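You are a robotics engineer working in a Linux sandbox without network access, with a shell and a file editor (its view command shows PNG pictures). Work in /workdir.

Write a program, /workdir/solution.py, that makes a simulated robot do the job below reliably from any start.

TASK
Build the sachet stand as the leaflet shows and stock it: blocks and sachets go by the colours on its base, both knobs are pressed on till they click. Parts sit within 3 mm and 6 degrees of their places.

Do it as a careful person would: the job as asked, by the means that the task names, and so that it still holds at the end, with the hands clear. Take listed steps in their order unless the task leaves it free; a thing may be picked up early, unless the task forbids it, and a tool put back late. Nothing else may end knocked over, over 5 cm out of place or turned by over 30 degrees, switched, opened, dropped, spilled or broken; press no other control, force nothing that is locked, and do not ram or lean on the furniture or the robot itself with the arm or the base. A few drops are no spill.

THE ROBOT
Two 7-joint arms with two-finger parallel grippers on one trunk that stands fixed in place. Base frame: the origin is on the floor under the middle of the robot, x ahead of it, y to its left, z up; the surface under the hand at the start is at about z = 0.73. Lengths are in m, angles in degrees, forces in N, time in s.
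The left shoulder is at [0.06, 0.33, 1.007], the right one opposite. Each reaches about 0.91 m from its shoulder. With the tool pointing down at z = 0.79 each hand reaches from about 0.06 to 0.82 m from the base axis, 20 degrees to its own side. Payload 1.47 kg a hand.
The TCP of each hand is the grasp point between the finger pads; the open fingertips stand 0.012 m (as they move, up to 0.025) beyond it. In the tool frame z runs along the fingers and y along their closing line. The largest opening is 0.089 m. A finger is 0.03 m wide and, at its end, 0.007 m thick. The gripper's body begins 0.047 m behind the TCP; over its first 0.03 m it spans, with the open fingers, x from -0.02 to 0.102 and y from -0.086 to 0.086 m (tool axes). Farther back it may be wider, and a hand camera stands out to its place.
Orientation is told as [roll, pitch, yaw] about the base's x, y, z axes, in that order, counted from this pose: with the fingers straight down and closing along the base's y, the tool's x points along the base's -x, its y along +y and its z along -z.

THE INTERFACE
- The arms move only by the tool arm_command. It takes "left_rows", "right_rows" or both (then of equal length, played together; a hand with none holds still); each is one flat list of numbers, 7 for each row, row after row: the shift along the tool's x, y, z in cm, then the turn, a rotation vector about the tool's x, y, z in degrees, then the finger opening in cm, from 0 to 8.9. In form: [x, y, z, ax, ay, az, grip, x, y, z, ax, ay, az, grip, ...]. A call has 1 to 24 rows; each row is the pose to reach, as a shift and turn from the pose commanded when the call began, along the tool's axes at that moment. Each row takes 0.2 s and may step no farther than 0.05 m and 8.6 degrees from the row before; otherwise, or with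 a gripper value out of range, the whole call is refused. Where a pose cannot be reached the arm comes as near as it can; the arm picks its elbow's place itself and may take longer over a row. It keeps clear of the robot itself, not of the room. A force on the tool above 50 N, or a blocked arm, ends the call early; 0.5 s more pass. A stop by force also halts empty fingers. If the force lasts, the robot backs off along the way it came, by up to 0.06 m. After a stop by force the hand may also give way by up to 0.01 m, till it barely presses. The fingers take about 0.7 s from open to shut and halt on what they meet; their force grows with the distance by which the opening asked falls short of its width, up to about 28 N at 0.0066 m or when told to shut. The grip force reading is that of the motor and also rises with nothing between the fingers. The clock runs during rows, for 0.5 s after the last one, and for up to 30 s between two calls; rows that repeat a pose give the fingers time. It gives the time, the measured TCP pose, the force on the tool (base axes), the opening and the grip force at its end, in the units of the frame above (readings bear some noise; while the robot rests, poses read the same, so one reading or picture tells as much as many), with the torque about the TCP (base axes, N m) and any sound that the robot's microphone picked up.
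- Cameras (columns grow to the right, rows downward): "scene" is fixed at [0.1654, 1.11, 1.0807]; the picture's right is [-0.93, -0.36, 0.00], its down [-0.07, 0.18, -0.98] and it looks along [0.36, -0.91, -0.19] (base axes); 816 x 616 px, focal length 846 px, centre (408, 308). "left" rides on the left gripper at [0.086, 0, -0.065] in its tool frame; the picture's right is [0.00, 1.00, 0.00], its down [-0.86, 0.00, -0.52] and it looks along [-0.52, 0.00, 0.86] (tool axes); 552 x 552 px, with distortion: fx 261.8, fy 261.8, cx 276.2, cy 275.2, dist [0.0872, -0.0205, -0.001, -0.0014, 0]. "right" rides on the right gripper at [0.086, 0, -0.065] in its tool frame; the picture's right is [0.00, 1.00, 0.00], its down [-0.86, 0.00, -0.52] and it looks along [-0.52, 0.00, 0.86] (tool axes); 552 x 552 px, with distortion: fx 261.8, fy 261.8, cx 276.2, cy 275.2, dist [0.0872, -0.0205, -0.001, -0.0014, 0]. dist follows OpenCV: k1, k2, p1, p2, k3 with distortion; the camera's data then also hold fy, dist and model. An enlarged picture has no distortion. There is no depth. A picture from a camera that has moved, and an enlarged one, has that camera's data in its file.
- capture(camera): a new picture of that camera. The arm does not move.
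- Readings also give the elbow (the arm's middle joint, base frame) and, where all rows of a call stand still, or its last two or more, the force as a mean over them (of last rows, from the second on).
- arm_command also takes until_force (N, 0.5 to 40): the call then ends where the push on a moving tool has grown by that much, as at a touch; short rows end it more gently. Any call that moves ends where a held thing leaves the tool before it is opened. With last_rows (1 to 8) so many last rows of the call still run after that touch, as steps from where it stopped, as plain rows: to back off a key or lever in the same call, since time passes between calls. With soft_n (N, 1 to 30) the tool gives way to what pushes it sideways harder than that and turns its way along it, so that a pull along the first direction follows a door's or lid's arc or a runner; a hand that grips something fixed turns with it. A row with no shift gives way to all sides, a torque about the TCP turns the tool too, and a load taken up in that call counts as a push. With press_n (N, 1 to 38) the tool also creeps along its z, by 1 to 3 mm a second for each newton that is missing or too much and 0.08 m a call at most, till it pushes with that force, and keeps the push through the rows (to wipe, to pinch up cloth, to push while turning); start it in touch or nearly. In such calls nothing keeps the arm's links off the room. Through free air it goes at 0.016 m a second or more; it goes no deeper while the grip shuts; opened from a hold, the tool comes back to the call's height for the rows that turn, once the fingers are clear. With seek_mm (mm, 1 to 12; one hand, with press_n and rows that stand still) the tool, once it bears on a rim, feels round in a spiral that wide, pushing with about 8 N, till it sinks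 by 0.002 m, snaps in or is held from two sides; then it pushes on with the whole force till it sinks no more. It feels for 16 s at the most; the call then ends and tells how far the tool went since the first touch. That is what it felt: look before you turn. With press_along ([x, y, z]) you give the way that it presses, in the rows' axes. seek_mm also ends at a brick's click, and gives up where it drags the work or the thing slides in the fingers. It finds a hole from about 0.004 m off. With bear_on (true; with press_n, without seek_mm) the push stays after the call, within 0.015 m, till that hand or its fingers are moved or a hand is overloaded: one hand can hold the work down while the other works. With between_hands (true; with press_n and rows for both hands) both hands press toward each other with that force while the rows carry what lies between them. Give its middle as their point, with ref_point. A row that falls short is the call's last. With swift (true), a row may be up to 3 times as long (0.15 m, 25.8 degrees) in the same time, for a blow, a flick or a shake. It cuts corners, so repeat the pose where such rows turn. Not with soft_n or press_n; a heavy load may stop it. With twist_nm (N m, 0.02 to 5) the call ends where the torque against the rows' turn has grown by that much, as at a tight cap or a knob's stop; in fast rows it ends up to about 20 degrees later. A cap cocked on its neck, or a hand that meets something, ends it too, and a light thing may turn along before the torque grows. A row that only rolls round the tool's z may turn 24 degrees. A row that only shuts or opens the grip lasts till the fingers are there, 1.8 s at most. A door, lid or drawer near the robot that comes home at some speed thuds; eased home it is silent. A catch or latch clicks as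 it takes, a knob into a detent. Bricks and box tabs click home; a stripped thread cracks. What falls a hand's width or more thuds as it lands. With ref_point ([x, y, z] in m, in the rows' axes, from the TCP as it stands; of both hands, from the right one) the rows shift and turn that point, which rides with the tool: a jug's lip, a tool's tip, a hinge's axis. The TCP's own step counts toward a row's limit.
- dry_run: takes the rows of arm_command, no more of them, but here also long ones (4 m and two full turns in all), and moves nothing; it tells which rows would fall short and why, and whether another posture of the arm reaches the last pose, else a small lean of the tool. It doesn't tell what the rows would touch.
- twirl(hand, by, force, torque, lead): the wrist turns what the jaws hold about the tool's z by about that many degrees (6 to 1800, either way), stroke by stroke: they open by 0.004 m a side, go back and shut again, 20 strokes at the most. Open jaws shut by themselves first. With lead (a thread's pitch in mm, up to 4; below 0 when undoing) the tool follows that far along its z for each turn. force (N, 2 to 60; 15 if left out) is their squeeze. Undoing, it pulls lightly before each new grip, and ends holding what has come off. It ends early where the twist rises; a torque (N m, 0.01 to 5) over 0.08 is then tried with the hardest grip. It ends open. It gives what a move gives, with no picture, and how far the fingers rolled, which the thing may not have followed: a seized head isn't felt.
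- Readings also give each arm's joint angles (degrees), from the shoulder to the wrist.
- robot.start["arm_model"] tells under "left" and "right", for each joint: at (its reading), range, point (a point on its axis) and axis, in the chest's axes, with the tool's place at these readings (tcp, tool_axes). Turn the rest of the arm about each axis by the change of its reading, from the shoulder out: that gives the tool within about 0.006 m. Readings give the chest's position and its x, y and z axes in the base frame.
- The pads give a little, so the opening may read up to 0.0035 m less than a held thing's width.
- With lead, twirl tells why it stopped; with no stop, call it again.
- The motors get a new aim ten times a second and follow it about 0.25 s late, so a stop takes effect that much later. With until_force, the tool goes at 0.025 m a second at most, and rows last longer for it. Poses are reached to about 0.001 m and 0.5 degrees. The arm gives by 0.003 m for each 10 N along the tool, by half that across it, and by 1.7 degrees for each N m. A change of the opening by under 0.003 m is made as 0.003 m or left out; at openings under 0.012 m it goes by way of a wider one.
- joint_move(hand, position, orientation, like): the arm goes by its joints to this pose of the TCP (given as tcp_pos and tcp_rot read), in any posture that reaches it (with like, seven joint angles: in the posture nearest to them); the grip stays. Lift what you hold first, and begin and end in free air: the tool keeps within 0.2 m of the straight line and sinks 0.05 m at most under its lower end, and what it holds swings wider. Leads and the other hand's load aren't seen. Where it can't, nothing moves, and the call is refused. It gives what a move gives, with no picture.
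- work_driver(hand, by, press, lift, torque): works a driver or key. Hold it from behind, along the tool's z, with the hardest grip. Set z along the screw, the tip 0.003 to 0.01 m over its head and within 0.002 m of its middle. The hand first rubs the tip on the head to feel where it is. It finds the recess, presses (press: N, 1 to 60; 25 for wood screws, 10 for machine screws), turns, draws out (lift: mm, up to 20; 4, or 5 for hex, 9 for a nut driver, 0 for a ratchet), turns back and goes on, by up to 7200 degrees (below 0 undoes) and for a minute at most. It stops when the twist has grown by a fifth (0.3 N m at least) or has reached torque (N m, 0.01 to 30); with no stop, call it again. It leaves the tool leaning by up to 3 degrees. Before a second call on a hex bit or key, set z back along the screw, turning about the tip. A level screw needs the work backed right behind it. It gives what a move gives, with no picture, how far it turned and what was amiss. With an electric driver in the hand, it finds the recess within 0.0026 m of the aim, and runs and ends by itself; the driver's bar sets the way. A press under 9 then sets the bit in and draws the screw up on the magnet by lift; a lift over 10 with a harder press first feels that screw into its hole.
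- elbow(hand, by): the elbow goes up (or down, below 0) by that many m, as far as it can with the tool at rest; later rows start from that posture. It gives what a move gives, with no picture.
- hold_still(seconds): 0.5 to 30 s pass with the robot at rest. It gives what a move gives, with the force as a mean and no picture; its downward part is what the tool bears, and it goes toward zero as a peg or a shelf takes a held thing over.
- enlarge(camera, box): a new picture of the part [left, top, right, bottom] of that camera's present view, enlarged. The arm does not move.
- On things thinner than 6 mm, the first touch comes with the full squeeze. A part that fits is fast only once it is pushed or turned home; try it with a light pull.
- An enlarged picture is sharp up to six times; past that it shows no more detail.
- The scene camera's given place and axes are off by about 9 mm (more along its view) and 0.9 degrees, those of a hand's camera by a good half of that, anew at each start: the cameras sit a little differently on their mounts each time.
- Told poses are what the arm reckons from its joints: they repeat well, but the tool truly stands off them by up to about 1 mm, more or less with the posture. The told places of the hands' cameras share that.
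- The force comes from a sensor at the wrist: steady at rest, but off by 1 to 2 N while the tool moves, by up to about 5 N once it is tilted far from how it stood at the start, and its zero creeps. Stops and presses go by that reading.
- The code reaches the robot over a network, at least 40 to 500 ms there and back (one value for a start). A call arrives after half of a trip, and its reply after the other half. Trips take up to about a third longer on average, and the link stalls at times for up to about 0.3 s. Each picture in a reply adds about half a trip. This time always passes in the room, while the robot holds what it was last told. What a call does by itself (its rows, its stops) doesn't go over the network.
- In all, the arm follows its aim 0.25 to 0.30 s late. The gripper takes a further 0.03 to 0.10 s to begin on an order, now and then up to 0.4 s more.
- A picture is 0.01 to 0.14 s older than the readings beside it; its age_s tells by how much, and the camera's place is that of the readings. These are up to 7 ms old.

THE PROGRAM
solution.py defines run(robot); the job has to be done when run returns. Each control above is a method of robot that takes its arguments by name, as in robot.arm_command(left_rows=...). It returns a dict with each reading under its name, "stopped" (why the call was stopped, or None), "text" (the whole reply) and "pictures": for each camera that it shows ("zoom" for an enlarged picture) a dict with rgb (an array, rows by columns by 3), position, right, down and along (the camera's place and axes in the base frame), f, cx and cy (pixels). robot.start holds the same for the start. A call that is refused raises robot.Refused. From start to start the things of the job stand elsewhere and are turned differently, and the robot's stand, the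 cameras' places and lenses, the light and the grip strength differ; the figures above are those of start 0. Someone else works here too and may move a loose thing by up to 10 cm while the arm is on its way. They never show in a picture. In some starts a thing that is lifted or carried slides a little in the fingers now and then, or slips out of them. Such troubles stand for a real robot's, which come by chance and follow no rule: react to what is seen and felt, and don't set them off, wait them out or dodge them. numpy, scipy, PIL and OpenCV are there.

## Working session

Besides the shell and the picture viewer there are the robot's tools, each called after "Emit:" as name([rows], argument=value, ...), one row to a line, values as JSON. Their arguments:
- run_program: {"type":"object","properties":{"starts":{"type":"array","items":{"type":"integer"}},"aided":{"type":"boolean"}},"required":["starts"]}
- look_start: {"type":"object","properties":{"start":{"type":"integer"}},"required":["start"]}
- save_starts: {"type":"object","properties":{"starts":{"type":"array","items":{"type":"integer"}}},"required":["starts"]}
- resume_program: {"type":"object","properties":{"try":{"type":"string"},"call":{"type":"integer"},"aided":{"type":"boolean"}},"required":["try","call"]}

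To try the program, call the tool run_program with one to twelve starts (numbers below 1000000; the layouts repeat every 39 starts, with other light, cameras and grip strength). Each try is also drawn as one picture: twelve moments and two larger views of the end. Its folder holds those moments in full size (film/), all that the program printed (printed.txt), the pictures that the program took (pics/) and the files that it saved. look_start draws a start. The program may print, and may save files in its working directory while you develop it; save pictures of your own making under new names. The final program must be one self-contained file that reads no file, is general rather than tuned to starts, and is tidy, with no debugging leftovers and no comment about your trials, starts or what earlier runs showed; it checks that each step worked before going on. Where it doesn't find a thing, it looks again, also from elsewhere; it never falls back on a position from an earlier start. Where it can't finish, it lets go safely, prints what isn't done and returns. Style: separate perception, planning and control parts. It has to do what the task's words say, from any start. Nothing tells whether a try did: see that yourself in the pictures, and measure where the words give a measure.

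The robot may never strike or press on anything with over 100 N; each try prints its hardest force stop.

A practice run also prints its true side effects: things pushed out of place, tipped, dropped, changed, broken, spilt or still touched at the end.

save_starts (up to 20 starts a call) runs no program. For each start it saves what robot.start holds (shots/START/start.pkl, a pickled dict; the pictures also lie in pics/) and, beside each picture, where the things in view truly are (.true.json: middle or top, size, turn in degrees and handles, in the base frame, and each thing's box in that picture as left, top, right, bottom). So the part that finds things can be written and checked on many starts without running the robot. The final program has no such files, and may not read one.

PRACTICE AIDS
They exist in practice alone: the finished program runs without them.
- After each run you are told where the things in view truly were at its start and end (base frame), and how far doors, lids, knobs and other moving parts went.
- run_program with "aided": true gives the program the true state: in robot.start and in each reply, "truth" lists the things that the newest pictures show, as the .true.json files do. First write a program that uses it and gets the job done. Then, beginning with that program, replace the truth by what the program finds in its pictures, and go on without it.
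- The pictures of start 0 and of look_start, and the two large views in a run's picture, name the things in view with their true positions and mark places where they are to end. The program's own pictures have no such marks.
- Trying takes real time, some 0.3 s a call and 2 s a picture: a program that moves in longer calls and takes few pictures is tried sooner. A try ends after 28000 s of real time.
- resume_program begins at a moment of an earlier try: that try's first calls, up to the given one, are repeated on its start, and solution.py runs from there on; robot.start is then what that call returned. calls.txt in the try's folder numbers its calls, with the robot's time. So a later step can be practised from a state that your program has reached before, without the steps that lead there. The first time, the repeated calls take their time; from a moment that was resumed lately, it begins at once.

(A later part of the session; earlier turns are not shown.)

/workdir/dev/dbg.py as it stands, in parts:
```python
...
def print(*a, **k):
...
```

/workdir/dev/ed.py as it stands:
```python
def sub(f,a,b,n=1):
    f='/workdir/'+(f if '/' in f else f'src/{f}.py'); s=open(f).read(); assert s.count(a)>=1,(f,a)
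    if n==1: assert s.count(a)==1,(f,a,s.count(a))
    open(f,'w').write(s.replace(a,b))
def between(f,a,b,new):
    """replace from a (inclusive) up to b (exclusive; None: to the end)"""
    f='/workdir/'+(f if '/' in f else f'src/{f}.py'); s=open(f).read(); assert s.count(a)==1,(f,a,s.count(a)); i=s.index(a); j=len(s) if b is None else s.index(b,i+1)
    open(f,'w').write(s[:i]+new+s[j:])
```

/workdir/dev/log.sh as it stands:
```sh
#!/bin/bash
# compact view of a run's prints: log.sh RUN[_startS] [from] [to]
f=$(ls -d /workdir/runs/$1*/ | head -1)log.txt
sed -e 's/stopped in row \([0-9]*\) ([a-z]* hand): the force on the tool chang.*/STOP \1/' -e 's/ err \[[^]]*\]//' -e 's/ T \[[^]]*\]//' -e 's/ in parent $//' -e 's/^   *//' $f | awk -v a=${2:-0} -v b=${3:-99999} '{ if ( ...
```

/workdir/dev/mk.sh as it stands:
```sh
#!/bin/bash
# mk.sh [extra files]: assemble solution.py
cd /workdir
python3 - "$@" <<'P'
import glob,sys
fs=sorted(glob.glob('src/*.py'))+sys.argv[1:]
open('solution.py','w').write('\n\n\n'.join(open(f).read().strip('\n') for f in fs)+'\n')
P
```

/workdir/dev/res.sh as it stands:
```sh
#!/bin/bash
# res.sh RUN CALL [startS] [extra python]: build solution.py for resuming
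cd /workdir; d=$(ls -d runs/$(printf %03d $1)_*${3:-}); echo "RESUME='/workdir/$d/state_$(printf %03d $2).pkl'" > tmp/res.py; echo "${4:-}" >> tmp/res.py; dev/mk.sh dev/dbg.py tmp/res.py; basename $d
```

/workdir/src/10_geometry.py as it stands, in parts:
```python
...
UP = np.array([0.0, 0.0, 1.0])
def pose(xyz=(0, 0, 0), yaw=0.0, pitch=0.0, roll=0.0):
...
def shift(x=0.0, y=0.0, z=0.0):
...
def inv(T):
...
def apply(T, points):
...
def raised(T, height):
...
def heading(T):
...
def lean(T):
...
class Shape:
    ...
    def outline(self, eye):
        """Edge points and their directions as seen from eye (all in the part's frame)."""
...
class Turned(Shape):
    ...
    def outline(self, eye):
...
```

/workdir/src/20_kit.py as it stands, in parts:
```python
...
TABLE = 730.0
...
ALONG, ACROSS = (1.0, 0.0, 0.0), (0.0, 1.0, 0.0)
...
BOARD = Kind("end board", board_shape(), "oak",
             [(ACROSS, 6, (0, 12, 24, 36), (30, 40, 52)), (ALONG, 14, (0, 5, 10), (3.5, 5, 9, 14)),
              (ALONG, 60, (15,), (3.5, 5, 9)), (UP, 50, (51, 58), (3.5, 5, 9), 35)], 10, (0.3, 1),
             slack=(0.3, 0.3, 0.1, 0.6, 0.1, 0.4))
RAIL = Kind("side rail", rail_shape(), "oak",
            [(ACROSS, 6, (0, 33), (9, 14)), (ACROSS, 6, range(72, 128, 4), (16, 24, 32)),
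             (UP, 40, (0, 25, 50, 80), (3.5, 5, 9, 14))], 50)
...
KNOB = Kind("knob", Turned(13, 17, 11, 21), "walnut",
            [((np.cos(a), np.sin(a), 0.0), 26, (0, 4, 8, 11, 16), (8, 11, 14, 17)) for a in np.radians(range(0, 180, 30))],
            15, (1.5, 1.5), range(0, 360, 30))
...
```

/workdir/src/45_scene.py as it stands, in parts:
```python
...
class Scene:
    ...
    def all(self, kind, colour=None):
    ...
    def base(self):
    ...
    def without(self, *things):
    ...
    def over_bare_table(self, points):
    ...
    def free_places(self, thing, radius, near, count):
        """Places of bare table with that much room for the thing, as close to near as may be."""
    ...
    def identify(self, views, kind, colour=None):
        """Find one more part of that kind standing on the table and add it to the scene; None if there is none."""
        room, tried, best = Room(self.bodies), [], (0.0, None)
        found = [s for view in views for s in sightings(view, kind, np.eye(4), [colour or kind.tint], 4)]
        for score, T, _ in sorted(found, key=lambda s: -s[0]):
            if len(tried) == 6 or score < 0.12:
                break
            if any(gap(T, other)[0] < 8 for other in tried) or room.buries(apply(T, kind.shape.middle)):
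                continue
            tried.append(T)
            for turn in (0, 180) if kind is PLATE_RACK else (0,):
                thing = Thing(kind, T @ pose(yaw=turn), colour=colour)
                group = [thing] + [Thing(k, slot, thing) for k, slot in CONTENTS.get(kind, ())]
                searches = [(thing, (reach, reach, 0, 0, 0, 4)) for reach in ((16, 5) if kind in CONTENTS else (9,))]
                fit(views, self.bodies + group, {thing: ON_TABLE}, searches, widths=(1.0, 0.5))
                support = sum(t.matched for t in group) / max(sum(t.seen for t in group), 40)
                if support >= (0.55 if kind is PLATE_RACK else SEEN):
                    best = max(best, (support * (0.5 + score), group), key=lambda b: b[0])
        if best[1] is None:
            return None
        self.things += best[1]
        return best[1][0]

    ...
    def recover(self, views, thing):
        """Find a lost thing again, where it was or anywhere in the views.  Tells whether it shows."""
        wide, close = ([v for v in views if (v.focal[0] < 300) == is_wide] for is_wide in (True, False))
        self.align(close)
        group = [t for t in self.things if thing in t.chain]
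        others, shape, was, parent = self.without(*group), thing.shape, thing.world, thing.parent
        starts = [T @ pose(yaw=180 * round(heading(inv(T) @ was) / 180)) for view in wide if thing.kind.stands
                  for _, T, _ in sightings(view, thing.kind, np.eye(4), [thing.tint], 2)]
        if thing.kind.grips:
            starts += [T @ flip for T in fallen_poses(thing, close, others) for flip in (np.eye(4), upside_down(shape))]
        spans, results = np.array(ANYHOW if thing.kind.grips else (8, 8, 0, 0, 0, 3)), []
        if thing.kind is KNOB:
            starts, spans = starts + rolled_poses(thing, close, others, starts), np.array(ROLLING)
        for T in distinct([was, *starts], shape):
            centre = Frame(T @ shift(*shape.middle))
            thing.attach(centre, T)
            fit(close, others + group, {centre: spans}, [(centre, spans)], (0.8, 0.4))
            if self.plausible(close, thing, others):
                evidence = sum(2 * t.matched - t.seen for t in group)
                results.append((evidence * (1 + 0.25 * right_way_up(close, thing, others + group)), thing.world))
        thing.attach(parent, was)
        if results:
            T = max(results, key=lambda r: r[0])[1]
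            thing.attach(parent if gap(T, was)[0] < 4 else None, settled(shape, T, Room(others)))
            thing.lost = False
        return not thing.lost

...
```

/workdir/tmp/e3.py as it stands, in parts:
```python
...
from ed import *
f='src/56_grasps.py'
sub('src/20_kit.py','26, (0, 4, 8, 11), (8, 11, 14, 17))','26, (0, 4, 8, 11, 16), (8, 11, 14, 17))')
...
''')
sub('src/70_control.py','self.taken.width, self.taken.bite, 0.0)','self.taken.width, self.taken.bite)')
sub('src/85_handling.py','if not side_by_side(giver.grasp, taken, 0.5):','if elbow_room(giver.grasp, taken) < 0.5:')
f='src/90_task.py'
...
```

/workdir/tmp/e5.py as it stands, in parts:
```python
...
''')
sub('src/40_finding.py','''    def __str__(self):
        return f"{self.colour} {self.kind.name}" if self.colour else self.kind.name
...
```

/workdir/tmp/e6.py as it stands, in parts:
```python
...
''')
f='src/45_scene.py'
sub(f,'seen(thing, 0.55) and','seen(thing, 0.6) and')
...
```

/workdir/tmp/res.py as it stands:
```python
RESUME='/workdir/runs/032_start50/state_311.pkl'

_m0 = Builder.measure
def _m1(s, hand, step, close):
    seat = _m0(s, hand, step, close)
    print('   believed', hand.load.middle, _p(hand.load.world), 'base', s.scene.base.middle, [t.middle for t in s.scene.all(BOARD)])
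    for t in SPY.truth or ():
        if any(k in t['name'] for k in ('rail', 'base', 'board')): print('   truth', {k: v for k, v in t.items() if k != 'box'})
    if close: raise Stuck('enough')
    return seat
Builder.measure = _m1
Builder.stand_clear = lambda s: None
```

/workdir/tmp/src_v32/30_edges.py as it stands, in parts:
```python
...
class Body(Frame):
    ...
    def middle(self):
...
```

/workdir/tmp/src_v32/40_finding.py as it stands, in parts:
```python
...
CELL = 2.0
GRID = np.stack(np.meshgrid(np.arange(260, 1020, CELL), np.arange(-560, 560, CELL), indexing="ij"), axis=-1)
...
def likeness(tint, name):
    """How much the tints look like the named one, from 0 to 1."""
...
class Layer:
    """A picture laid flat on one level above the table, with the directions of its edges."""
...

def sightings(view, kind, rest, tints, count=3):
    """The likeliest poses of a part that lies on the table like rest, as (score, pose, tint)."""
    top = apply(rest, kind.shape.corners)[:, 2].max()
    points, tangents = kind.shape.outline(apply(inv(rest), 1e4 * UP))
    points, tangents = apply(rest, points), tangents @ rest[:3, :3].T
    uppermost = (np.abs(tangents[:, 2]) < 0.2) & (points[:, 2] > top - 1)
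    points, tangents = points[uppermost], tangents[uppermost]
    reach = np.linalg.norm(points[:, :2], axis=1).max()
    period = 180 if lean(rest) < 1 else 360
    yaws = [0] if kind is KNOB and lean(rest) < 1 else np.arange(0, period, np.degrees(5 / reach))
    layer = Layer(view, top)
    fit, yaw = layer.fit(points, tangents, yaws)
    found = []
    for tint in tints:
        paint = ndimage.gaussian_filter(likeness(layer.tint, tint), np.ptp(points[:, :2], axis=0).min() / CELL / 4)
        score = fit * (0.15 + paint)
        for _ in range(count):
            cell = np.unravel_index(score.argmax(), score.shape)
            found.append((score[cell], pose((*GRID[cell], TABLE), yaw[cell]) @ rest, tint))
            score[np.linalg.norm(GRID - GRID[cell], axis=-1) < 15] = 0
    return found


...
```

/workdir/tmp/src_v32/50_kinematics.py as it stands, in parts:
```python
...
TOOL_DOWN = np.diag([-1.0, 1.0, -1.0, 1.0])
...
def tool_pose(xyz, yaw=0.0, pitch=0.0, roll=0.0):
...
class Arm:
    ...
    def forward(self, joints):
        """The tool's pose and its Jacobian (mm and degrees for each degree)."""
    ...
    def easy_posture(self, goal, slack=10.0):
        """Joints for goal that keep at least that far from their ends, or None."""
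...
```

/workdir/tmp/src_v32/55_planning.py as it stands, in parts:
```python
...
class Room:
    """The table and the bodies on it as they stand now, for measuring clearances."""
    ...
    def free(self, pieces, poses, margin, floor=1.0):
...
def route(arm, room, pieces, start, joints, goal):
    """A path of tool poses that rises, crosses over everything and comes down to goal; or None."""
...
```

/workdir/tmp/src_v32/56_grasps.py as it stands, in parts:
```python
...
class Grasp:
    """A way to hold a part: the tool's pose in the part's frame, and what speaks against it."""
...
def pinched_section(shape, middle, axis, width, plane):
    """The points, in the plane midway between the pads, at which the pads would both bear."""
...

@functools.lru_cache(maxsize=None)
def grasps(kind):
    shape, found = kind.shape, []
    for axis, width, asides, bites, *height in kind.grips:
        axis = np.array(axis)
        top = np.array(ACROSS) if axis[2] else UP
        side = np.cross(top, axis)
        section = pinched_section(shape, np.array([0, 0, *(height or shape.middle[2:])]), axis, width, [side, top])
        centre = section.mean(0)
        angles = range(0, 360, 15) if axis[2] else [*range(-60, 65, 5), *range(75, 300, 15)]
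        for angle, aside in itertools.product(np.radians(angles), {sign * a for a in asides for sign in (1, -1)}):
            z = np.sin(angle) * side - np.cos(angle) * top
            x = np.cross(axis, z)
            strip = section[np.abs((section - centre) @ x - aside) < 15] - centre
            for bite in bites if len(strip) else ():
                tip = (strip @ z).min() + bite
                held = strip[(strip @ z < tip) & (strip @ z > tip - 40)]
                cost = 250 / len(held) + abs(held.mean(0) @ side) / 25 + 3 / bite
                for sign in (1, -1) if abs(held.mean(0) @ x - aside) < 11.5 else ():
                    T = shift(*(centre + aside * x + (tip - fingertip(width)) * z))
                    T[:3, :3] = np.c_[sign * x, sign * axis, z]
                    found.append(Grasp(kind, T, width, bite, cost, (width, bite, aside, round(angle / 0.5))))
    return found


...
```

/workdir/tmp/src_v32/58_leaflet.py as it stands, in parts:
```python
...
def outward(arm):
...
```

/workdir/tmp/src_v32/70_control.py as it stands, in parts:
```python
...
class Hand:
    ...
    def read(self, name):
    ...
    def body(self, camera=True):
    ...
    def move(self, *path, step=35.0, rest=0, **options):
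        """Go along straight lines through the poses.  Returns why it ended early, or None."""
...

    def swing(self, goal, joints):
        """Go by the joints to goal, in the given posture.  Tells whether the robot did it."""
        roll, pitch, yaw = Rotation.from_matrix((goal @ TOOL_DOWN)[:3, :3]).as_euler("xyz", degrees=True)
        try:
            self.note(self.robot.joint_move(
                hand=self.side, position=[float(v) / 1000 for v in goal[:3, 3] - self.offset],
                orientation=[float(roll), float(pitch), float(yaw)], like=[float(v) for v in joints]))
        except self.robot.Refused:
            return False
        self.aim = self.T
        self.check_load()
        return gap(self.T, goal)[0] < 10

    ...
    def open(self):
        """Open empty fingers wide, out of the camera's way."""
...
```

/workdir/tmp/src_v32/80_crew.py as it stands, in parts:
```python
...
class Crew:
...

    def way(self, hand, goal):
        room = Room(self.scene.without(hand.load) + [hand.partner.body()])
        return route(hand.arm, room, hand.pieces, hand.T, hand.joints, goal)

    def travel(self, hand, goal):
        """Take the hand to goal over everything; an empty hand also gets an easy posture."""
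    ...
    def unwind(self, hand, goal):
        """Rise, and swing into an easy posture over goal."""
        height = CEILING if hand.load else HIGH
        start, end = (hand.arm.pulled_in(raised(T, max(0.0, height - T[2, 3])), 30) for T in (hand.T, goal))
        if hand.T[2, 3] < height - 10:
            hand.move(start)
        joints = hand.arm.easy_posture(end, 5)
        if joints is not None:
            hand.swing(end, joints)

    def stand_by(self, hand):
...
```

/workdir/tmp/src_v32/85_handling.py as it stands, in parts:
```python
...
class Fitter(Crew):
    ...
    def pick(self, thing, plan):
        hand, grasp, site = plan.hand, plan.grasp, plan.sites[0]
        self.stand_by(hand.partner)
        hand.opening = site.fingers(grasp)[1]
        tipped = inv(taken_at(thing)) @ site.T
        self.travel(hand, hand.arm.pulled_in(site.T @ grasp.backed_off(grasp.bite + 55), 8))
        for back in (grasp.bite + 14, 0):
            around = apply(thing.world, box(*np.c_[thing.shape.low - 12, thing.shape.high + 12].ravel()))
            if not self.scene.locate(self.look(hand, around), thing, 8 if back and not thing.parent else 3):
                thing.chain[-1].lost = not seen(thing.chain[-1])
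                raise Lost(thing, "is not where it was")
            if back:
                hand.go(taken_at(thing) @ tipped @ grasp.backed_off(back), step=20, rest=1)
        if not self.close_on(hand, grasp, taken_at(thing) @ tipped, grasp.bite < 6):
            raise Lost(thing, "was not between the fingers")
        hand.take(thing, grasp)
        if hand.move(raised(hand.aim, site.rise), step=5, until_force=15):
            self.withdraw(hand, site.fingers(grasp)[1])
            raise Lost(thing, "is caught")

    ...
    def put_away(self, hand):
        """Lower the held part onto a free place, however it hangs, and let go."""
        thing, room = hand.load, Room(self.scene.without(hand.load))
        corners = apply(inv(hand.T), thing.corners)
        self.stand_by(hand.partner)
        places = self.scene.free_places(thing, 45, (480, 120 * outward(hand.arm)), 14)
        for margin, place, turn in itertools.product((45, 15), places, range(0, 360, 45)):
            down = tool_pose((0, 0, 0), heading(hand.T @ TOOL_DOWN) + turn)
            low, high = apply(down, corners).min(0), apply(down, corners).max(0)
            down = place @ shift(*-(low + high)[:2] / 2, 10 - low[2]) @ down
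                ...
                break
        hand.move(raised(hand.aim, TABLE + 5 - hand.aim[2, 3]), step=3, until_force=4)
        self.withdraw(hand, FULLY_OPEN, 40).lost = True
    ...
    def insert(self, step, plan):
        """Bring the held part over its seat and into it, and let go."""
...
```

View /workdir/tmp/m.png

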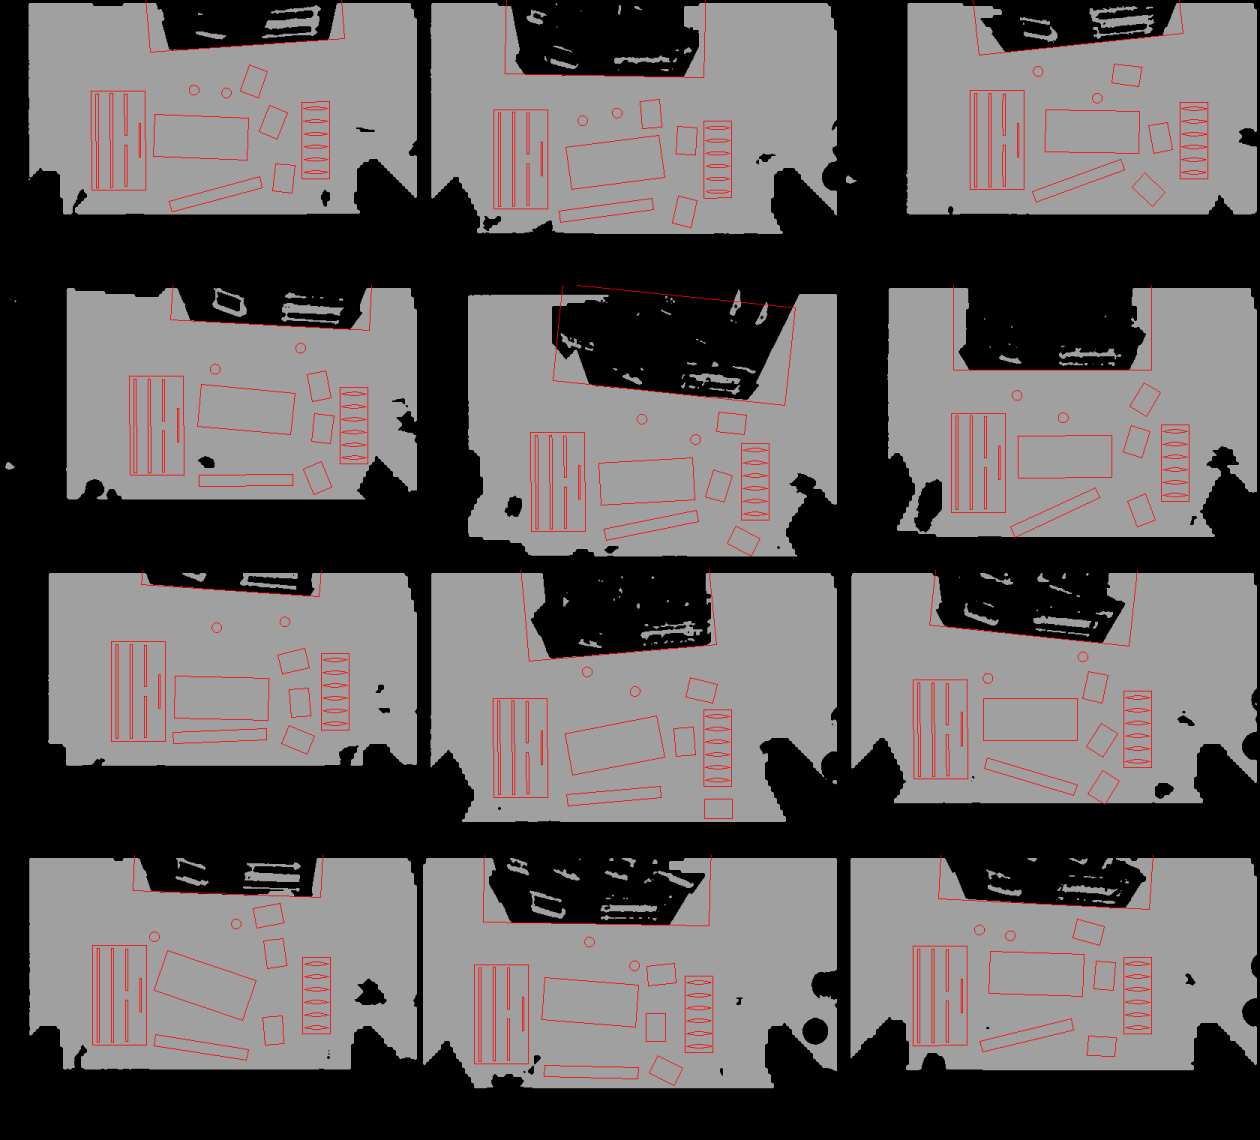

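```bash
cd /workdir; cat > tmp/e.py <<'E'
import sys; sys.path.insert(0,'dev')
from ed import *
s=open('src/85_handling.py').read()
a=s.index('        thing, room = hand.load, Room(self.scene.without(hand.load))\n        corners = apply(inv(hand.T)'); b=s.index('        hand.move(raised(hand.aim, TABLE + 5')
s=s[:a]+'''        self.stand_by(hand.partner)
        options = [raised(T, 40) for T in itertools.islice(resting_poses(self.scene, hand), 24)]
        if options:
            self.travel(hand, next((T for T in options if self.way(hand, T)), options[0]))
'''+s[b:]
open('src/85_handling.py','w').write(s)
s=open('src/56_grasps.py').read()
s=s.rstrip('\n')+'''


def resting_poses(scene, hand):
    """Yield tool poses that hold the load just over bare table, where it cannot topple off; the roomiest first."""
    thing, room = hand.load, Room(scene.without(hand.load))
    held = inv(hand.T) @ thing.world
    places = scene.free_places(thing, 45, (scene.base.middle[0] - 40, 120 * outward(hand.arm)), 20)
    for margin, place, turn in itertools.product((45, 15), places, range(0, 360, 45)):
        T = tool_pose((0, 0, 0), heading(hand.T @ TOOL_DOWN) + turn)
        corners = apply(T @ held, thing.shape.corners)
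        low, high = corners.min(0), corners.max(0)
        T = place @ shift(*-(low + high)[:2] / 2, 10 - low[2]) @ T
        fall = (high[2] - low[2] + 30) * (T @ held)[:2, 1]
        toppled = [shift(*share * fall) @ T @ held for share in (-1, -0.5, 0, 0.5, 1)]
        if (all(scene.over_bare_table(apply(X, thing.shape.corners)) for X in toppled)
                and room.free(hand.pieces, [T], margin) and hand.arm.easy_posture(T) is not None
                and (margin < 45 or room.free([(thing.shape, np.eye(4))], toppled[1:4], 15))):
            yield T
'''
open('src/56_grasps.py','w').write(s)
sub('56_grasps','''                    found.append(Grasp(kind, T, width, bite, cost, (width, bite, aside, round(angle / 0.5))))
''','''                    style = (width, bite, aside, round(angle / 0.5))
                    found.append(Grasp(kind, T, width, bite, cost + 1.5 * blind(kind, T), style))
''')
sub('56_grasps','''@functools.lru_cache(maxsize=None)
def grasps(kind):''','''def blind(kind, T):
    """Whether the hand's camera sees neither end of a rail that is held at T."""
    x = apply(inv(T), kind.shape.corners)[:, 0]
    return kind is RAIL and x.min() < -50 and x.max() > 105


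@functools.lru_cache(maxsize=None)
def grasps(kind):''')
sub('70_control','''    def swing(self, goal, joints):
        """Go by the joints to goal, in the given posture.  Tells whether the robot did it."""
''','''    def swing(self, joints):
        """Go by the joints into that posture.  Tells whether the robot did it."""
        goal = self.arm.forward(joints)[0]
''')
sub('80_crew','''    def way(self, hand, goal):
        room = Room(self.scene.without(hand.load) + [hand.partner.body()])
        return route(hand.arm, room, hand.pieces, hand.T, hand.joints, goal)
''','''    def room_for(self, hand):
        return Room(self.scene.without(hand.load) + [hand.partner.body()])

    def way(self, hand, goal):
        return route(hand.arm, self.room_for(hand), hand.pieces, hand.T, hand.joints, goal)
''')
sub('80_crew','''            hand.swing(end, joints)
''','''            self.swing(hand, joints)

    def swing(self, hand, joints, splits=2):
        """Take the arm into that posture; in halves where the robot refuses the whole and the room is free."""
        if not hand.swing(joints) and splits:
            postures = np.linspace(hand.joints, joints, 13)
            if self.room_for(hand).free(hand.pieces, [hand.arm.forward(p)[0] for p in postures], 30, 60):
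                for posture in postures[6::6]:
                    self.swing(hand, posture, splits - 1)
''')
sub('40_finding','''def sightings(view, kind, rest, tints, count=3):
    """The likeliest poses of a part that lies on the table like rest, as (score, pose, tint)."""
    top = apply(rest, kind.shape.corners)[:, 2].max()
    points, tangents = kind.shape.outline(apply(inv(rest), 1e4 * UP))
    points, tangents = apply(rest, points), tangents @ rest[:3, :3].T
    uppermost = (np.abs(tangents[:, 2]) < 0.2) & (points[:, 2] > top - 1)
    points, tangents = points[uppermost], tangents[uppermost]
    reach = np.linalg.norm(points[:, :2], axis=1).max()
    period = 180 if lean(rest) < 1 else 360
    yaws = [0] if kind is KNOB and lean(rest) < 1 else np.arange(0, period, np.degrees(5 / reach))
    layer = Layer(view, top)
    fit, yaw = layer.fit(points, tangents, yaws)
    found = []
    for tint in tints:
        paint = ndimage.gaussian_filter(likeness(layer.tint, tint), np.ptp(points[:, :2], axis=0).min() / CELL / 4)
        score = fit * (0.15 + paint)
        for _ in range(count):
            cell = np.unravel_index(score.argmax(), score.shape)
            found.append((score[cell], pose((*GRID[cell], TABLE), yaw[cell]) @ rest, tint))
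            score[np.linalg.norm(GRID - GRID[cell], axis=-1) < 15] = 0
    return found
''','''def sightings(view, kind, tint, count):
    """The likeliest poses of a part of that tint that stands on the table, as (score, pose)."""
    top = kind.shape.high[2]
    points, tangents = kind.shape.outline(1e4 * UP)
    uppermost = (np.abs(tangents[:, 2]) < 0.2) & (points[:, 2] > top - 1)
    points, tangents = points[uppermost], tangents[uppermost]
    reach = np.linalg.norm(points[:, :2], axis=1).max()
    layer = Layer(view, top)
    fit, yaw = layer.fit(points, tangents, [0] if kind is KNOB else np.arange(0, 180, np.degrees(5 / reach)))
    paint = ndimage.gaussian_filter(likeness(layer.tint, tint), np.ptp(points[:, :2], axis=0).min() / CELL / 4)
    score, found = fit * (0.15 + paint), []
    for _ in range(count):
        cell = np.unravel_index(score.argmax(), score.shape)
        found.append((score[cell], pose((*GRID[cell], TABLE), yaw[cell])))
        score[np.linalg.norm(GRID - GRID[cell], axis=-1) < 15] = 0
    return found
''')
sub('45_scene','sightings(view, kind, np.eye(4), [colour or kind.tint], 4)]','sightings(view, kind, colour or kind.tint, 4)]')
sub('45_scene','for score, T, _ in sorted(found','for score, T in sorted(found')
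sub('45_scene','for _, T, _ in sightings(view, thing.kind, np.eye(4), [thing.tint], 2)]','for _, T in sightings(view, thing.kind, thing.tint, 2)]')
E
python3 tmp/e.py; grep -n "swing" src/*.py | grep -v "posture(goal" | head; dev/log.sh 032_start40 300 432 | cut -c1-200 | grep -v '^low' | head -90
```

```text
src/50_kinematics.py:75:    def posture(self, goal, swing=0.0):
src/50_kinematics.py:81:        joints = np.array([azimuth - swing, 15.0, 1.3 * swing, 95.0, 0.0, 75.0, 0.0])
src/50_kinematics.py:94:        for swing in (0, -25, 25, -50, 50):
src/70_control.py:147:    def swing(self, joints):
src/80_crew.py:35:        """Rise, and swing into an easy posture over goal."""
src/80_crew.py:42:            self.swing(hand, joints)
src/80_crew.py:44:    def swing(self, hand, joints, splits=2):
src/80_crew.py:46:        if not hand.swing(joints) and splits:
src/80_crew.py:50:                    self.swing(hand, posture, splits - 1)
fit_316_recover 13.6s  True
at (577.8 122.8 734.8 | 0.1 0.1 -179.9) in parent (-67.7 -18.9 5.3 | 0.1 0.2 -179.8)
== #316 619s end board right tilt 35 w60 bite 9 at (0 16 98) z(-0.00 -0.57 -0.82) open 78 cost 7.3 sites 2 (1.0s)
fit_320_locate 0.2s rack_of_boards:67/0.97 sign:107/0.85 end_board:314/0.91 end_board:107/0.91 side_rail:60/0.97 side_rail:95/0.93 True
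at (578.9 123.0 734.7 | 0.0 -0.4 -180.0) in parent (-67.8 -18.8 5.3 | -0.0 0.3 180.0)
fit_322_locate 0.1s rack_of_boards:63/1.00 sign:113/0.85 end_board:250/0.90 end_board:115/0.90 side_rail:41/1.00 side_rail:89/0.91 True
at (579.0 123.6 734.7 | 0.0 0.1 180.0) in parent (-67.8 -18.7 5.3 | 0.0 -0.0 179.9)
#323 643s r [579.5 107.1 832. ] F [0.0, -0.5, 0.1] w 0.078  
#324 shut w 63.2 f 27.7 F [-0.5 -0.7  0.2]
the end board was not between the fingers
-- #326 648s search end board from [578.97 123.63 815.7 ] (0.0s)
fit_347_recover 8.1s  True
at (578.4 123.4 734.8 | 0.0 -0.0 -0.2) in parent (-67.0 -18.4 5.4 | 0.1 -0.0 -0.1)
== #347 673s end board left tilt 40 w6 bite 30 at (-15 0 134) z(0.64 -0.00 -0.77) open 24 cost 8.0 sites 2 (0.9s)
fit_349_locate 0.4s rack_of_boards:361/0.81 sign:154/0.91 end_board:235/0.95 end_board:209/0.98 side_rail:204/0.98 side_rail:250/0.99 True
at (577.1 122.6 734.8 | 0.1 -0.0 -0.3) in parent (-66.7 -18.3 5.4 | 0.2 -0.1 -0.2)
fit_351_locate 0.2s rack_of_boards:332/0.72 sign:120/0.84 end_board:174/0.83 end_board:210/0.99 side_rail:181/0.98 side_rail:246/0.89 True
at (577.6 122.7 734.8 | 0.2 -0.0 -0.2) in parent (-66.7 -18.3 5.4 | 0.3 -0.1 -0.3)
#352 689s l [563.  122.4 870.5] F [-1.5, 0.5, -2.1] w 0.0236  
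#353 shut w 6.0 f 28.1 F [-1.5  0.7 -2. ]
#354 692s l [562.5 122.  890.5] F [-1.4, 0.6, -2.8] w 0.006  
-- #354 692s insert left tilt 40 open/drop (18, 0) cost 5.5 (0.1s)
fit_358_measure 1.0s base:711/0.79 end_board:672/0.95 red_block:303/0.93 green_block:102/0.81 blue_block:211/0.91 True
miss (0.2 0.3 34.1 | 0.1 0.4 0.1) hold (-0.6 0.4 0.2 | 0.1 -0.2 -0.1) drift (1.1 -0.0 -0.2 | 0.0 0.0 -0.1) (-0.0 0.9 -0.5 | -0.1 0.0 0.1) base (668.0 -114.0 730.0 | -0.0 0.0 88.8)
#359 700s l [ 650.1 -218.5  886.5] F [-1.4, 0.5, -2.9] w 0.006  
fit_363_measure 1.1s base:675/0.76 end_board:695/0.96 red_block:151/0.93 green_block:97/0.82 blue_block:276/0.96 True
miss (0.3 -0.3 15.0 | -0.2 -0.2 0.1) hold (-0.4 0.4 0.1 | 0.1 -0.3 -0.1) drift (1.1 0.1 0.3 | 0.0 -0.0 -0.0) (0.2 0.8 -0.8 | -0.1 0.0 0.1) base (668.0 -113.7 730.0 | -0.0 0.0 88.8)
#364 706s l [ 650.  -218.7  871.6] F [-1.6, 1.2, 1.3] w 0.006  
fit_369_inspect 0.5s base:646/0.75 end_board:734/0.93 red_block:169/0.95 green_block:96/0.76 blue_block:275/0.94 True
at (665.6 -218.9 736.2 | -0.0 0.0 -1.2) in parent (-105.3 -0.0 6.2 | 0.0 0.0 -89.9)
fitted: end board
== #369 710s end board left tilt 15 w6 bite 52 at (-7 0 133) z(0.26 -0.00 -0.97) open 24 cost 1.5 sites 2 (0.0s)
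fit_371_locate 0.2s rack_of_boards:306/0.83 sign:64/0.89 end_board:225/0.86 side_rail:149/0.93 side_rail:168/0.98 True
at (712.2 122.4 734.3 | -0.2 0.0 -0.1) in parent (68.2 -18.5 5.0 | -0.1 -0.0 0.2)
fit_373_locate 0.1s rack_of_boards:307/0.74 sign:73/0.85 end_board:238/0.90 side_rail:139/0.93 side_rail:150/1.00 True
at (712.2 122.4 734.3 | -0.2 -0.0 -0.0) in parent (68.2 -18.7 5.0 | -0.1 -0.1 0.2)
#374 720s l [705.9 122.5 869.3] F [-0.5, -0.2, -0.6] w 0.024  
#375 shut w 6.0 f 27.1 F [-0.7 -0.3 -0.7]
#376 723s l [705.7 122.1 889.2] F [-0.2, 0.1, -1.3] w 0.006  
-- #376 723s insert left tilt 15 open/drop (18, 0) cost 0.6 (0.0s)
#377 726s l [662.7  -9.8 932.8] F [0.0, -0.1, -0.6] w 0.0 STOP 10 (left hand): the held thing left the tool; the commanded pose is now the measured  
the end board slipped out of the fingers
-- #377 726s search end board from [669.79  -8.84 878.94] (0.0s)
#384 745s r [ 548.4   50.2 1006.1] F [-1.2, -6.4, 7.0] w 0.0888  {'right hand out of reach, approached as far as the arm can': 'row 18 (row 18: the arm would meet the other arm; short by 0.018 m and 0
REFUSED joint_move it found no way there; nothing moved
fit_399_recover 8.6s  True
at (725.5 40.6 730.7 | 39.0 -3.2 -9.6)
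== #399 763s end board right tilt 41 w6 bite 40 at (13 0 151) z(0.26 -0.00 -0.97) open 17 cost 4.0 sites 2 (0.1s)
fit_401_locate 0.1s end_board:210/0.80 True
at (726.4 41.1 730.7 | 39.1 -3.2 -9.5)
fit_403_locate 0.1s end_board:222/0.76 True
at (726.6 41.3 730.8 | 39.1 -3.2 -9.5)
#404 780s r [722.9 -55.4 847.9] F [0.6, -0.6, 0.5] w 0.0168  
#405 shut w 6.0 f 27.3 F [ 0.5 -0.5  0.4]
#406 782s r [723.  -55.3 867.8] F [0.6, -0.7, -0.2] w 0.006  
-- #406 782s insert right tilt 15 open/drop (18, 0) cost 0.6 (0.1s)
fit_410_measure 2.5s base:793/0.83 end_board:253/0.91 end_board:796/0.91 red_block:292/0.96 green_block:313/0.89 blue_block:94/0.97 True
miss (-0.9 0.8 35.3 | 0.1 -0.1 -0.2) hold (-0.5 -0.7 -0.3 | -0.1 0.1 -0.0) drift (-0.7 -0.1 -0.5 | 0.1 -0.1 0.1) (-1.1 0.5 -0.1 | -0.1 0.0 -0.0) base (667.4 -113.6 730.0 | -0.0 0.0 88.8)
#411 790s r [683.1  -9.8 899.8] F [0.6, -0.6, -0.1] w 0.006  
fit_415_measure 1.2s base:862/0.86 end_board:222/0.91 end_board:810/0.91 red_block:222/0.91 green_block:428/0.94 blue_block:93/0.96 True
miss (0.1 0.2 13.7 | 0.1 -0.2 -0.2) hold (-0.6 -0.6 -0.2 | -0.2 0.2 -0.0) drift (-0.6 -0.2 -0.6 | 0.1 -0.0 0.1) (-1.0 0.5 -0.4 | -0.1 0.0 -0.0) base (667.4 -113.6 730.0 | -0.0 0.0 88.8)
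#416 796s r [683.4 -10.  885.9] F [-0.4, -1.1, 4.4] w 0.006  
fit_421_inspect 0.5s base:706/0.82 end_board:222/0.89 end_board:914/0.94 red_block:160/0.99 green_block:335/0.98 blue_block:93/0.96 True
at (670.0 -8.7 736.2 | -0.1 0.0 -1.3) in parent (105.0 -0.4 6.2 | -0.1 0.1 -90.1)
fitted: end board
== #421 800s side rail left tilt 15 w6 bite 16 at (-135 0 45) z(0.26 -0.00 -0.97) open 24 cost 7.6 sites 2 (3.9s)
fit_426_locate 0.1s rack_of_boards:214/0.81 sign:76/0.74 side_rail:113/0.96 side_rail:103/0.99 True
at (644.5 199.2 734.3 | 1.1 0.1 0.1) in parent (0.2 57.3 5.0 | 1.2 0.1 -0.1)
fit_428_locate 0.1s rack_of_boards:202/0.85 sign:22/0.50 side_rail:113/0.96 side_rail:106/0.96 True
at (644.7 198.9 734.5 | 0.8 0.2 0.1) in parent (-0.0 56.9 5.0 | 0.9 0.1 -0.1)
#429 822s l [510.2 197.2 781.3] F [-0.6, -0.1, -0.6] w 0.0236  
#430 shut w 6.0 f 27.1 F [-0.6 -0.2 -0.6]
#431 826s l [510.2 196.9 835.4] F [-0.4, -0.3, -1.1] w 0.006  
-- #431 826s insert left tilt 15 open/drop (18, 0) cost 0.6 (0.0s)
```

```bash
cd /workdir; cat > tmp/q.py <<'E'
from rp import *
sec=pinched_section(BOARD.shape,np.array([0,0,81.]),np.array(ALONG),60,[np.cross(UP,ALONG),UP]); print(sorted(set(sec[:,2].round())))
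for g in grasps(BOARD):
    if g.width==60 and g.possible and g.T[0,1]>0: print(G_(g),'%.1f'%g.cost)
E
cp tmp/q.py dev/q.py; ./py dev/q.py | head -70; grep -h "end board.* w60" runs/0*/log.txt | cut -c1-120
```

```text
[np.float64(1.0), np.float64(2.0), np.float64(3.0), np.float64(4.0), np.float64(5.0), np.float64(6.0), np.float64(7.0), np.float64(8.0), np.float64(9.0), np.float64(84.0), np.float64(85.0), np.float64(86.0), np.float64(87.0), np.float64(88.0), np.float64(89.0), np.float64(90.0), np.float64(91.0), np.float64(92.0), np.float64(93.0)]
w60 bite 5 at (0 21 98) z(-0.00 -0.64 -0.77) 8.7
w60 bite 9 at (0 19 95) z(-0.00 -0.64 -0.77) 4.3
w60 bite 4 at (0 19 102) z(-0.00 -0.57 -0.82) 14.1
w60 bite 5 at (0 18 101) z(-0.00 -0.57 -0.82) 8.4
w60 bite 9 at (0 16 98) z(-0.00 -0.57 -0.82) 4.3
w60 bite 4 at (0 -19 102) z(0.00 0.57 -0.82) 14.1
w60 bite 5 at (0 -18 101) z(0.00 0.57 -0.82) 8.4
w60 bite 9 at (0 -16 98) z(0.00 0.57 -0.82) 4.3
w60 bite 5 at (0 -21 98) z(0.00 0.64 -0.77) 8.7
w60 bite 9 at (0 -19 95) z(0.00 0.64 -0.77) 4.3
w60 bite 4 at (0 -17 -10) z(0.00 0.50 0.87) 13.4
w60 bite 5 at (0 -16 -9) z(0.00 0.50 0.87) 8.4
w60 bite 4 at (0 -2 -17) z(0.00 0.26 0.97) 11.3
w60 bite 5 at (0 -2 -15) z(0.00 0.26 0.97) 8.0
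w60 bite 9 at (0 -1 -11) z(0.00 0.26 0.97) 4.4
w60 bite 4 at (0 2 -17) z(0.00 -0.26 0.97) 11.3
w60 bite 5 at (0 2 -15) z(0.00 -0.26 0.97) 8.0
w60 bite 9 at (0 1 -11) z(0.00 -0.26 0.97) 4.4
w60 bite 4 at (0 17 -10) z(0.00 -0.50 0.87) 13.4
w60 bite 5 at (0 16 -9) z(0.00 -0.50 0.87) 8.4
== #287 578s end board right tilt 35 w60 bite 9 at (0 -16 98) z(0.00 0.57 -0.82) open 78 cost 7.3 sites 2 (1.6s)
== #316 619s end board right tilt 35 w60 bite 9 at (0 16 98) z(-0.00 -0.57 -0.82) open 78 cost 7.3 sites 2 (1.0s)
```

```bash
cd /workdir; cat > tmp/e.py <<'E'
import sys; sys.path.insert(0,'dev')
from ed import *
sub('20_kit','''              (ALONG, 60, (15,), (3.5, 5, 9)), (UP, 50,''','''              (UP, 50,''')
E
python3 tmp/e.py; ls runs/032_start41/state_4[2-9]*; dev/res.sh 32 427 start41
```

```text
runs/032_start41/state_426.pkl
runs/032_start41/state_427.pkl
032_start41
```

Emit:
resume_program(try="032_start41", call=427)

```text
start 41: the program ran to its end; ended at 921 s after 95 calls; force stops 0; side effects: none; picture: runs/034_start41/film.png
truly, at the start (base frame, m): stand base middle [0.688, -0.098, 0.738], turned -96.0 degrees; end board middle [0.577, 0.122, 0.816], turned 0.0 degrees; side rail middle [0.645, 0.198, 0.755], turned 0.0 degrees; end board middle [0.713, 0.122, 0.816], turned 0.0 degrees; side rail middle [0.645, 0.16, 0.755], turned 0.0 degrees; top bar middle [0.498, -0.097, 0.736], turned 90.0 degrees; drinks sign middle [0.645, 0.084, 0.758], turned 0.0 degrees; sachet block middle [0.749, -0.292, 0.748], turned -170.0 degrees; lime sachet middle [0.63, -0.385, 0.775], turned -90.0 degrees; lime sachet middle [0.732, -0.385, 0.775], turned -90.0 degrees; sachet block middle [0.505, -0.288, 0.748], turned -158.0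 degrees; cherry sachet middle [0.559, -0.385, 0.775], turned -90.0 degrees; cherry sachet middle [0.661, -0.385, 0.775], turned -90.0 degrees; sachet block middle [0.636, -0.3, 0.748], turned -6.0 degrees; plum sachet middle [0.593, -0.385, 0.775], turned -90.0 degrees; plum sachet middle [0.695, -0.385, 0.775], turned -90.0 degrees
truly, at the end (base frame, m): stand base middle [0.688, -0.098, 0.738], turned -95.0 degrees; end board middle [0.677, -0.203, 0.817], turned -5.0 degrees; side rail middle [0.646, -0.094, 0.766], turned -96.0 degrees; end board middle [0.698, 0.006, 0.817], turned -5.0 degrees; side rail middle [0.729, -0.102, 0.766], turned 84.0 degrees; top bar middle [0.688, -0.098, 0.877], turned 85.0 degrees; drinks sign middle [0.688, -0.099, 0.898], turned -95.0 degrees; sachet block middle [0.694, -0.032, 0.759], turned -5.0 degrees; lime sachet middle [0.693, -0.046, 0.786], turned -5.0 degrees; lime sachet middle [0.695, -0.02, 0.786], turned -5.0 degrees; sachet block middle [0.688, -0.098, 0.759], turned -5.0 degrees; cherry sachet middle [0.686, -0.112, 0.786], turned -5.0 degrees; cherry sachet middle [0.689, -0.085, 0.786], turned -5.0 degrees; sachet block middle [0.682, -0.163, 0.759], turned -5.0 degrees; plum sachet middle [0.681, -0.178, 0.786], turned -5.0 degrees; plum sachet middle [0.683, -0.151, 0.786], turned -5.0 degrees
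END calls 522 sim 921.0 real 130 waiting 105 | fitted 2
```

```bash
cd /workdir; dev/log.sh 034_start41 | grep -v '^low' | cut -c1-190 | head -60
```

```text
-- #427 0s search knob from [762.46 -99.67 926.34] (0.0s)
fit_447_recover 9.9s  True
at (814.3 -209.1 743.0 | -62.7 -73.3 -62.7)
== #447 780s knob right tilt 10 w26 bite 8 at (18 -4 1) z(-0.98 0.17 -0.00) open 37 cost 12.8 sites 1 (4.8s)
fit_449_locate 0.0s knob:97/1.00 True
at (813.0 -209.6 742.9 | -62.7 -73.2 -62.7)
fit_451_locate 0.0s knob:97/0.92 True
at (813.1 -209.5 742.8 | -62.5 -73.3 -62.5)
#452 804s r [ 808.2 -209.1  759.5] F [0.0, -0.4, -0.2] w 0.0364  
#453 shut w 25.5 f 28.1 F [ 0.  -0.5 -0.3]
#454 807s r [ 808.5 -209.   779.7] F [0.2, -0.2, -0.6] w 0.0255  
-- #454 807s hand_over right gives w26 bite 8 at (18 -4 1) z(-0.98 0.17 -0.00), taken w26 bite 8 at (0 -11 37) z(0.00 0.82 -0.57) at (429.1 -6.5 1008.7 | -51.0 -11.5 -106.1) (2.8s)
fit_460_gauge 0.3s knob:124/0.87 True
hold (-1.3 -1.1 0.0 | -0.3 1.4 -1.1) drift (-0.1 0.3 -0.5 | -0.0 -0.0 -0.0)
fit_463_gauge 0.2s knob:70/1.00 True
hold (-1.6 -1.3 0.2 | -0.3 1.0 0.1) drift (-0.3 0.3 -0.8 | -0.0 -0.0 -0.0)
#464 830s l [ 436.4   15.9 1038.8] F [-0.3, 0.1, -3.7] w 0.0399  
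#465 shut w 25.5 f 27.7 F [-0.1  1.  -3.6]
-- #470 846s insert left tilt 55 open/drop (38, 0) cost 3.3 (0.0s)
fit_474_measure 0.7s base:278/0.81 end_board:221/0.75 end_board:275/0.81 side_rail:65/0.78 side_rail:318/0.87 red_block:23/0.78 green_block:15/0.93 blue_block:18/0.89 top_bar:868/0.93 knob:9
miss (-0.7 0.1 41.3 | -1.0 -0.5 -0.0) hold (0.3 0.1 -0.6 | 0.3 0.7 -0.4) drift (-1.7 0.3 -0.3 | -0.0 -0.0 0.0) (0.1 0.2 -1.2 | -0.1 -0.0 0.0) base (687.8 -97.0 730.0 | -0.0 0.0 84.8)
#475 852s l [687.1   7.5 938.5] F [0.0, 0.4, -3.0] w 0.0255  
fit_479_measure 0.8s base:278/0.76 end_board:221/0.78 end_board:304/0.81 side_rail:65/0.83 side_rail:318/0.86 red_block:23/0.91 green_block:15/0.93 blue_block:18/0.89 top_bar:971/0.94 knob:9
miss (-0.1 0.4 18.6 | 0.0 -0.3 0.0) hold (0.2 0.2 -0.5 | 0.4 0.7 -0.5) drift (-1.1 0.5 0.0 | -0.0 -0.0 0.0) (0.1 0.2 -1.2 | -0.1 -0.0 -0.0) base (687.7 -97.0 730.0 | -0.0 0.0 84.9)
#480 858s l [687.2   7.3 921.5] F [-0.4, 0.5, -2.5] w 0.0255 STOP 18  
fit_485_inspect 0.5s base:278/0.78 end_board:222/0.79 end_board:223/0.74 side_rail:65/0.88 side_rail:318/0.87 red_block:24/0.92 green_block:14/1.00 blue_block:18/0.83 top_bar:899/0.93 knob:9
at (697.4 7.1 884.9 | -0.2 -0.6 -95.7) in parent (104.6 0.1 154.9 | 0.8 0.4 179.5)
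#486 shut w 0.0 f 22.8 F [ 0.   0.4 -3. ]
#488 866s l [685.8   7.9 934.4] F [-0.3, 0.1, -1.8] w 0.0 STOP 7 ( 
#489 868s l [686.6   5.4 932.2] F [-6.6, 0.8, 22.0] w 0.0  {'heard': 'snap'}
fit_493_inspect 0.5s base:278/0.81 end_board:214/0.78 end_board:219/0.79 side_rail:65/0.89 side_rail:318/0.90 red_block:23/0.91 green_block:15/0.93 blue_block:19/0.95 top_bar:884/0.94 knob:9
at (697.8 6.4 884.0 | 0.9 -2.3 -95.7) in parent (103.8 -0.5 154.0 | 1.3 3.1 179.4)
fitted: knob
== #493 870s sign left tilt 40 w4 bite 26 at (-37 0 48) z(0.64 -0.00 -0.77) open 22 cost 8.1 sites 2 (0.8s)
fit_497_locate 0.1s rack_of_boards:212/0.88 sign:129/0.96 True
at (642.7 84.0 734.8 | -0.9 -0.0 0.1) in parent (0.3 -57.3 4.9 | -0.8 -0.1 -0.0)
fit_499_locate 0.0s rack_of_boards:185/0.99 sign:51/0.96 True
at (641.7 84.1 734.9 | -0.9 0.0 0.0) in parent (0.1 -57.0 4.9 | -0.7 -0.0 -0.1)
#500 882s l [606.2  84.6 785.1] F [-0.2, 0.4, -1.9] w 0.022  
#501 shut w 3.8 f 25.9 F [-0.1  0.3 -2.1]
#502 886s l [605.8  84.8 804.5] F [-0.3, 0.4, -2.2] w 0.0038  
-- #502 886s insert left tilt 40 open/drop (16, 0) cost 4.6 (0.1s)
fit_509_measure 0.9s base:276/0.85 sign:394/0.86 end_board:349/0.82 end_board:227/0.77 side_rail:67/0.82 side_rail:326/0.76 red_block:23/0.96 green_block:15/1.00 blue_block:19/0.95 top_bar:1
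miss (1.7 1.1 33.4 | 0.7 0.0 0.4) hold (-1.6 -0.2 1.2 | -0.7 -0.0 0.5) drift (0.1 0.9 -0.6 | -0.0 0.1 -0.1) (0.1 0.4 -1.4 | -0.1 0.0 0.0) base (687.7 -97.0 730.0 | -0.0 0.0 84.7)
#510 906s l [691.9 -59.3 937.2] F [0.3, -0.2, -2.5] w 0.0038  
fit_514_measure 1.0s base:276/0.87 sign:453/0.87 end_board:265/0.78 end_board:220/0.74 side_rail:66/0.82 side_rail:357/0.78 red_block:24/0.83 green_block:18/1.00 blue_block:28/0.89 top_bar:1
miss (0.3 -0.3 13.1 | -0.3 -0.1 -0.0) hold (-2.0 -0.3 1.3 | -0.6 0.2 0.5) drift (0.3 0.8 -0.5 | -0.1 -0.1 -0.1) (-0.0 0.4 -1.4 | -0.1 0.0 0.1) base (687.7 -97.1 730.0 | -0.0 0.0 84.7)
#515 912s l [692.7 -59.8 924.6] F [-0.6, 0.1, 1.6] w 0.0038  
fit_520_inspect 0.6s base:278/0.84 sign:354/0.86 end_board:308/0.78 end_board:240/0.79 side_rail:65/0.85 side_rail:339/0.81 red_block:24/0.92 green_block:15/1.00 blue_block:27/1.00 top_bar:9
at (687.6 -98.3 874.7 | -0.3 -0.2 -95.8) in parent (-1.3 -0.0 144.7 | 0.4 -0.0 179.5)
fitted: sign
END calls 522 sim 921.0 real 130 waiting 105
```

View /workdir/runs/034_start41/film.png

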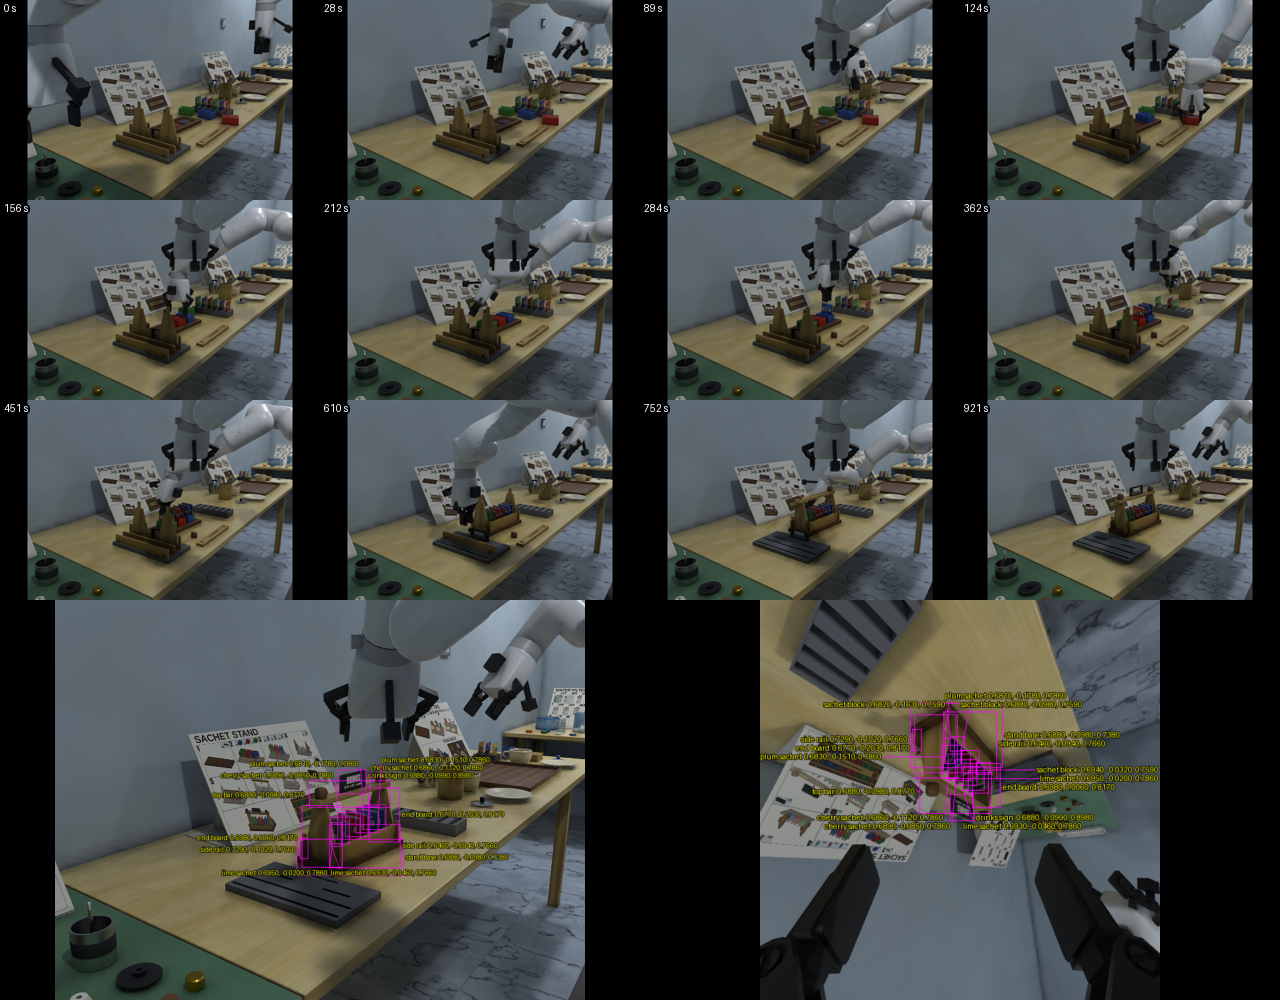

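```bash
cd /workdir; dev/res.sh 32 455 start50 "LAST=12"
```

```text
032_start50
```

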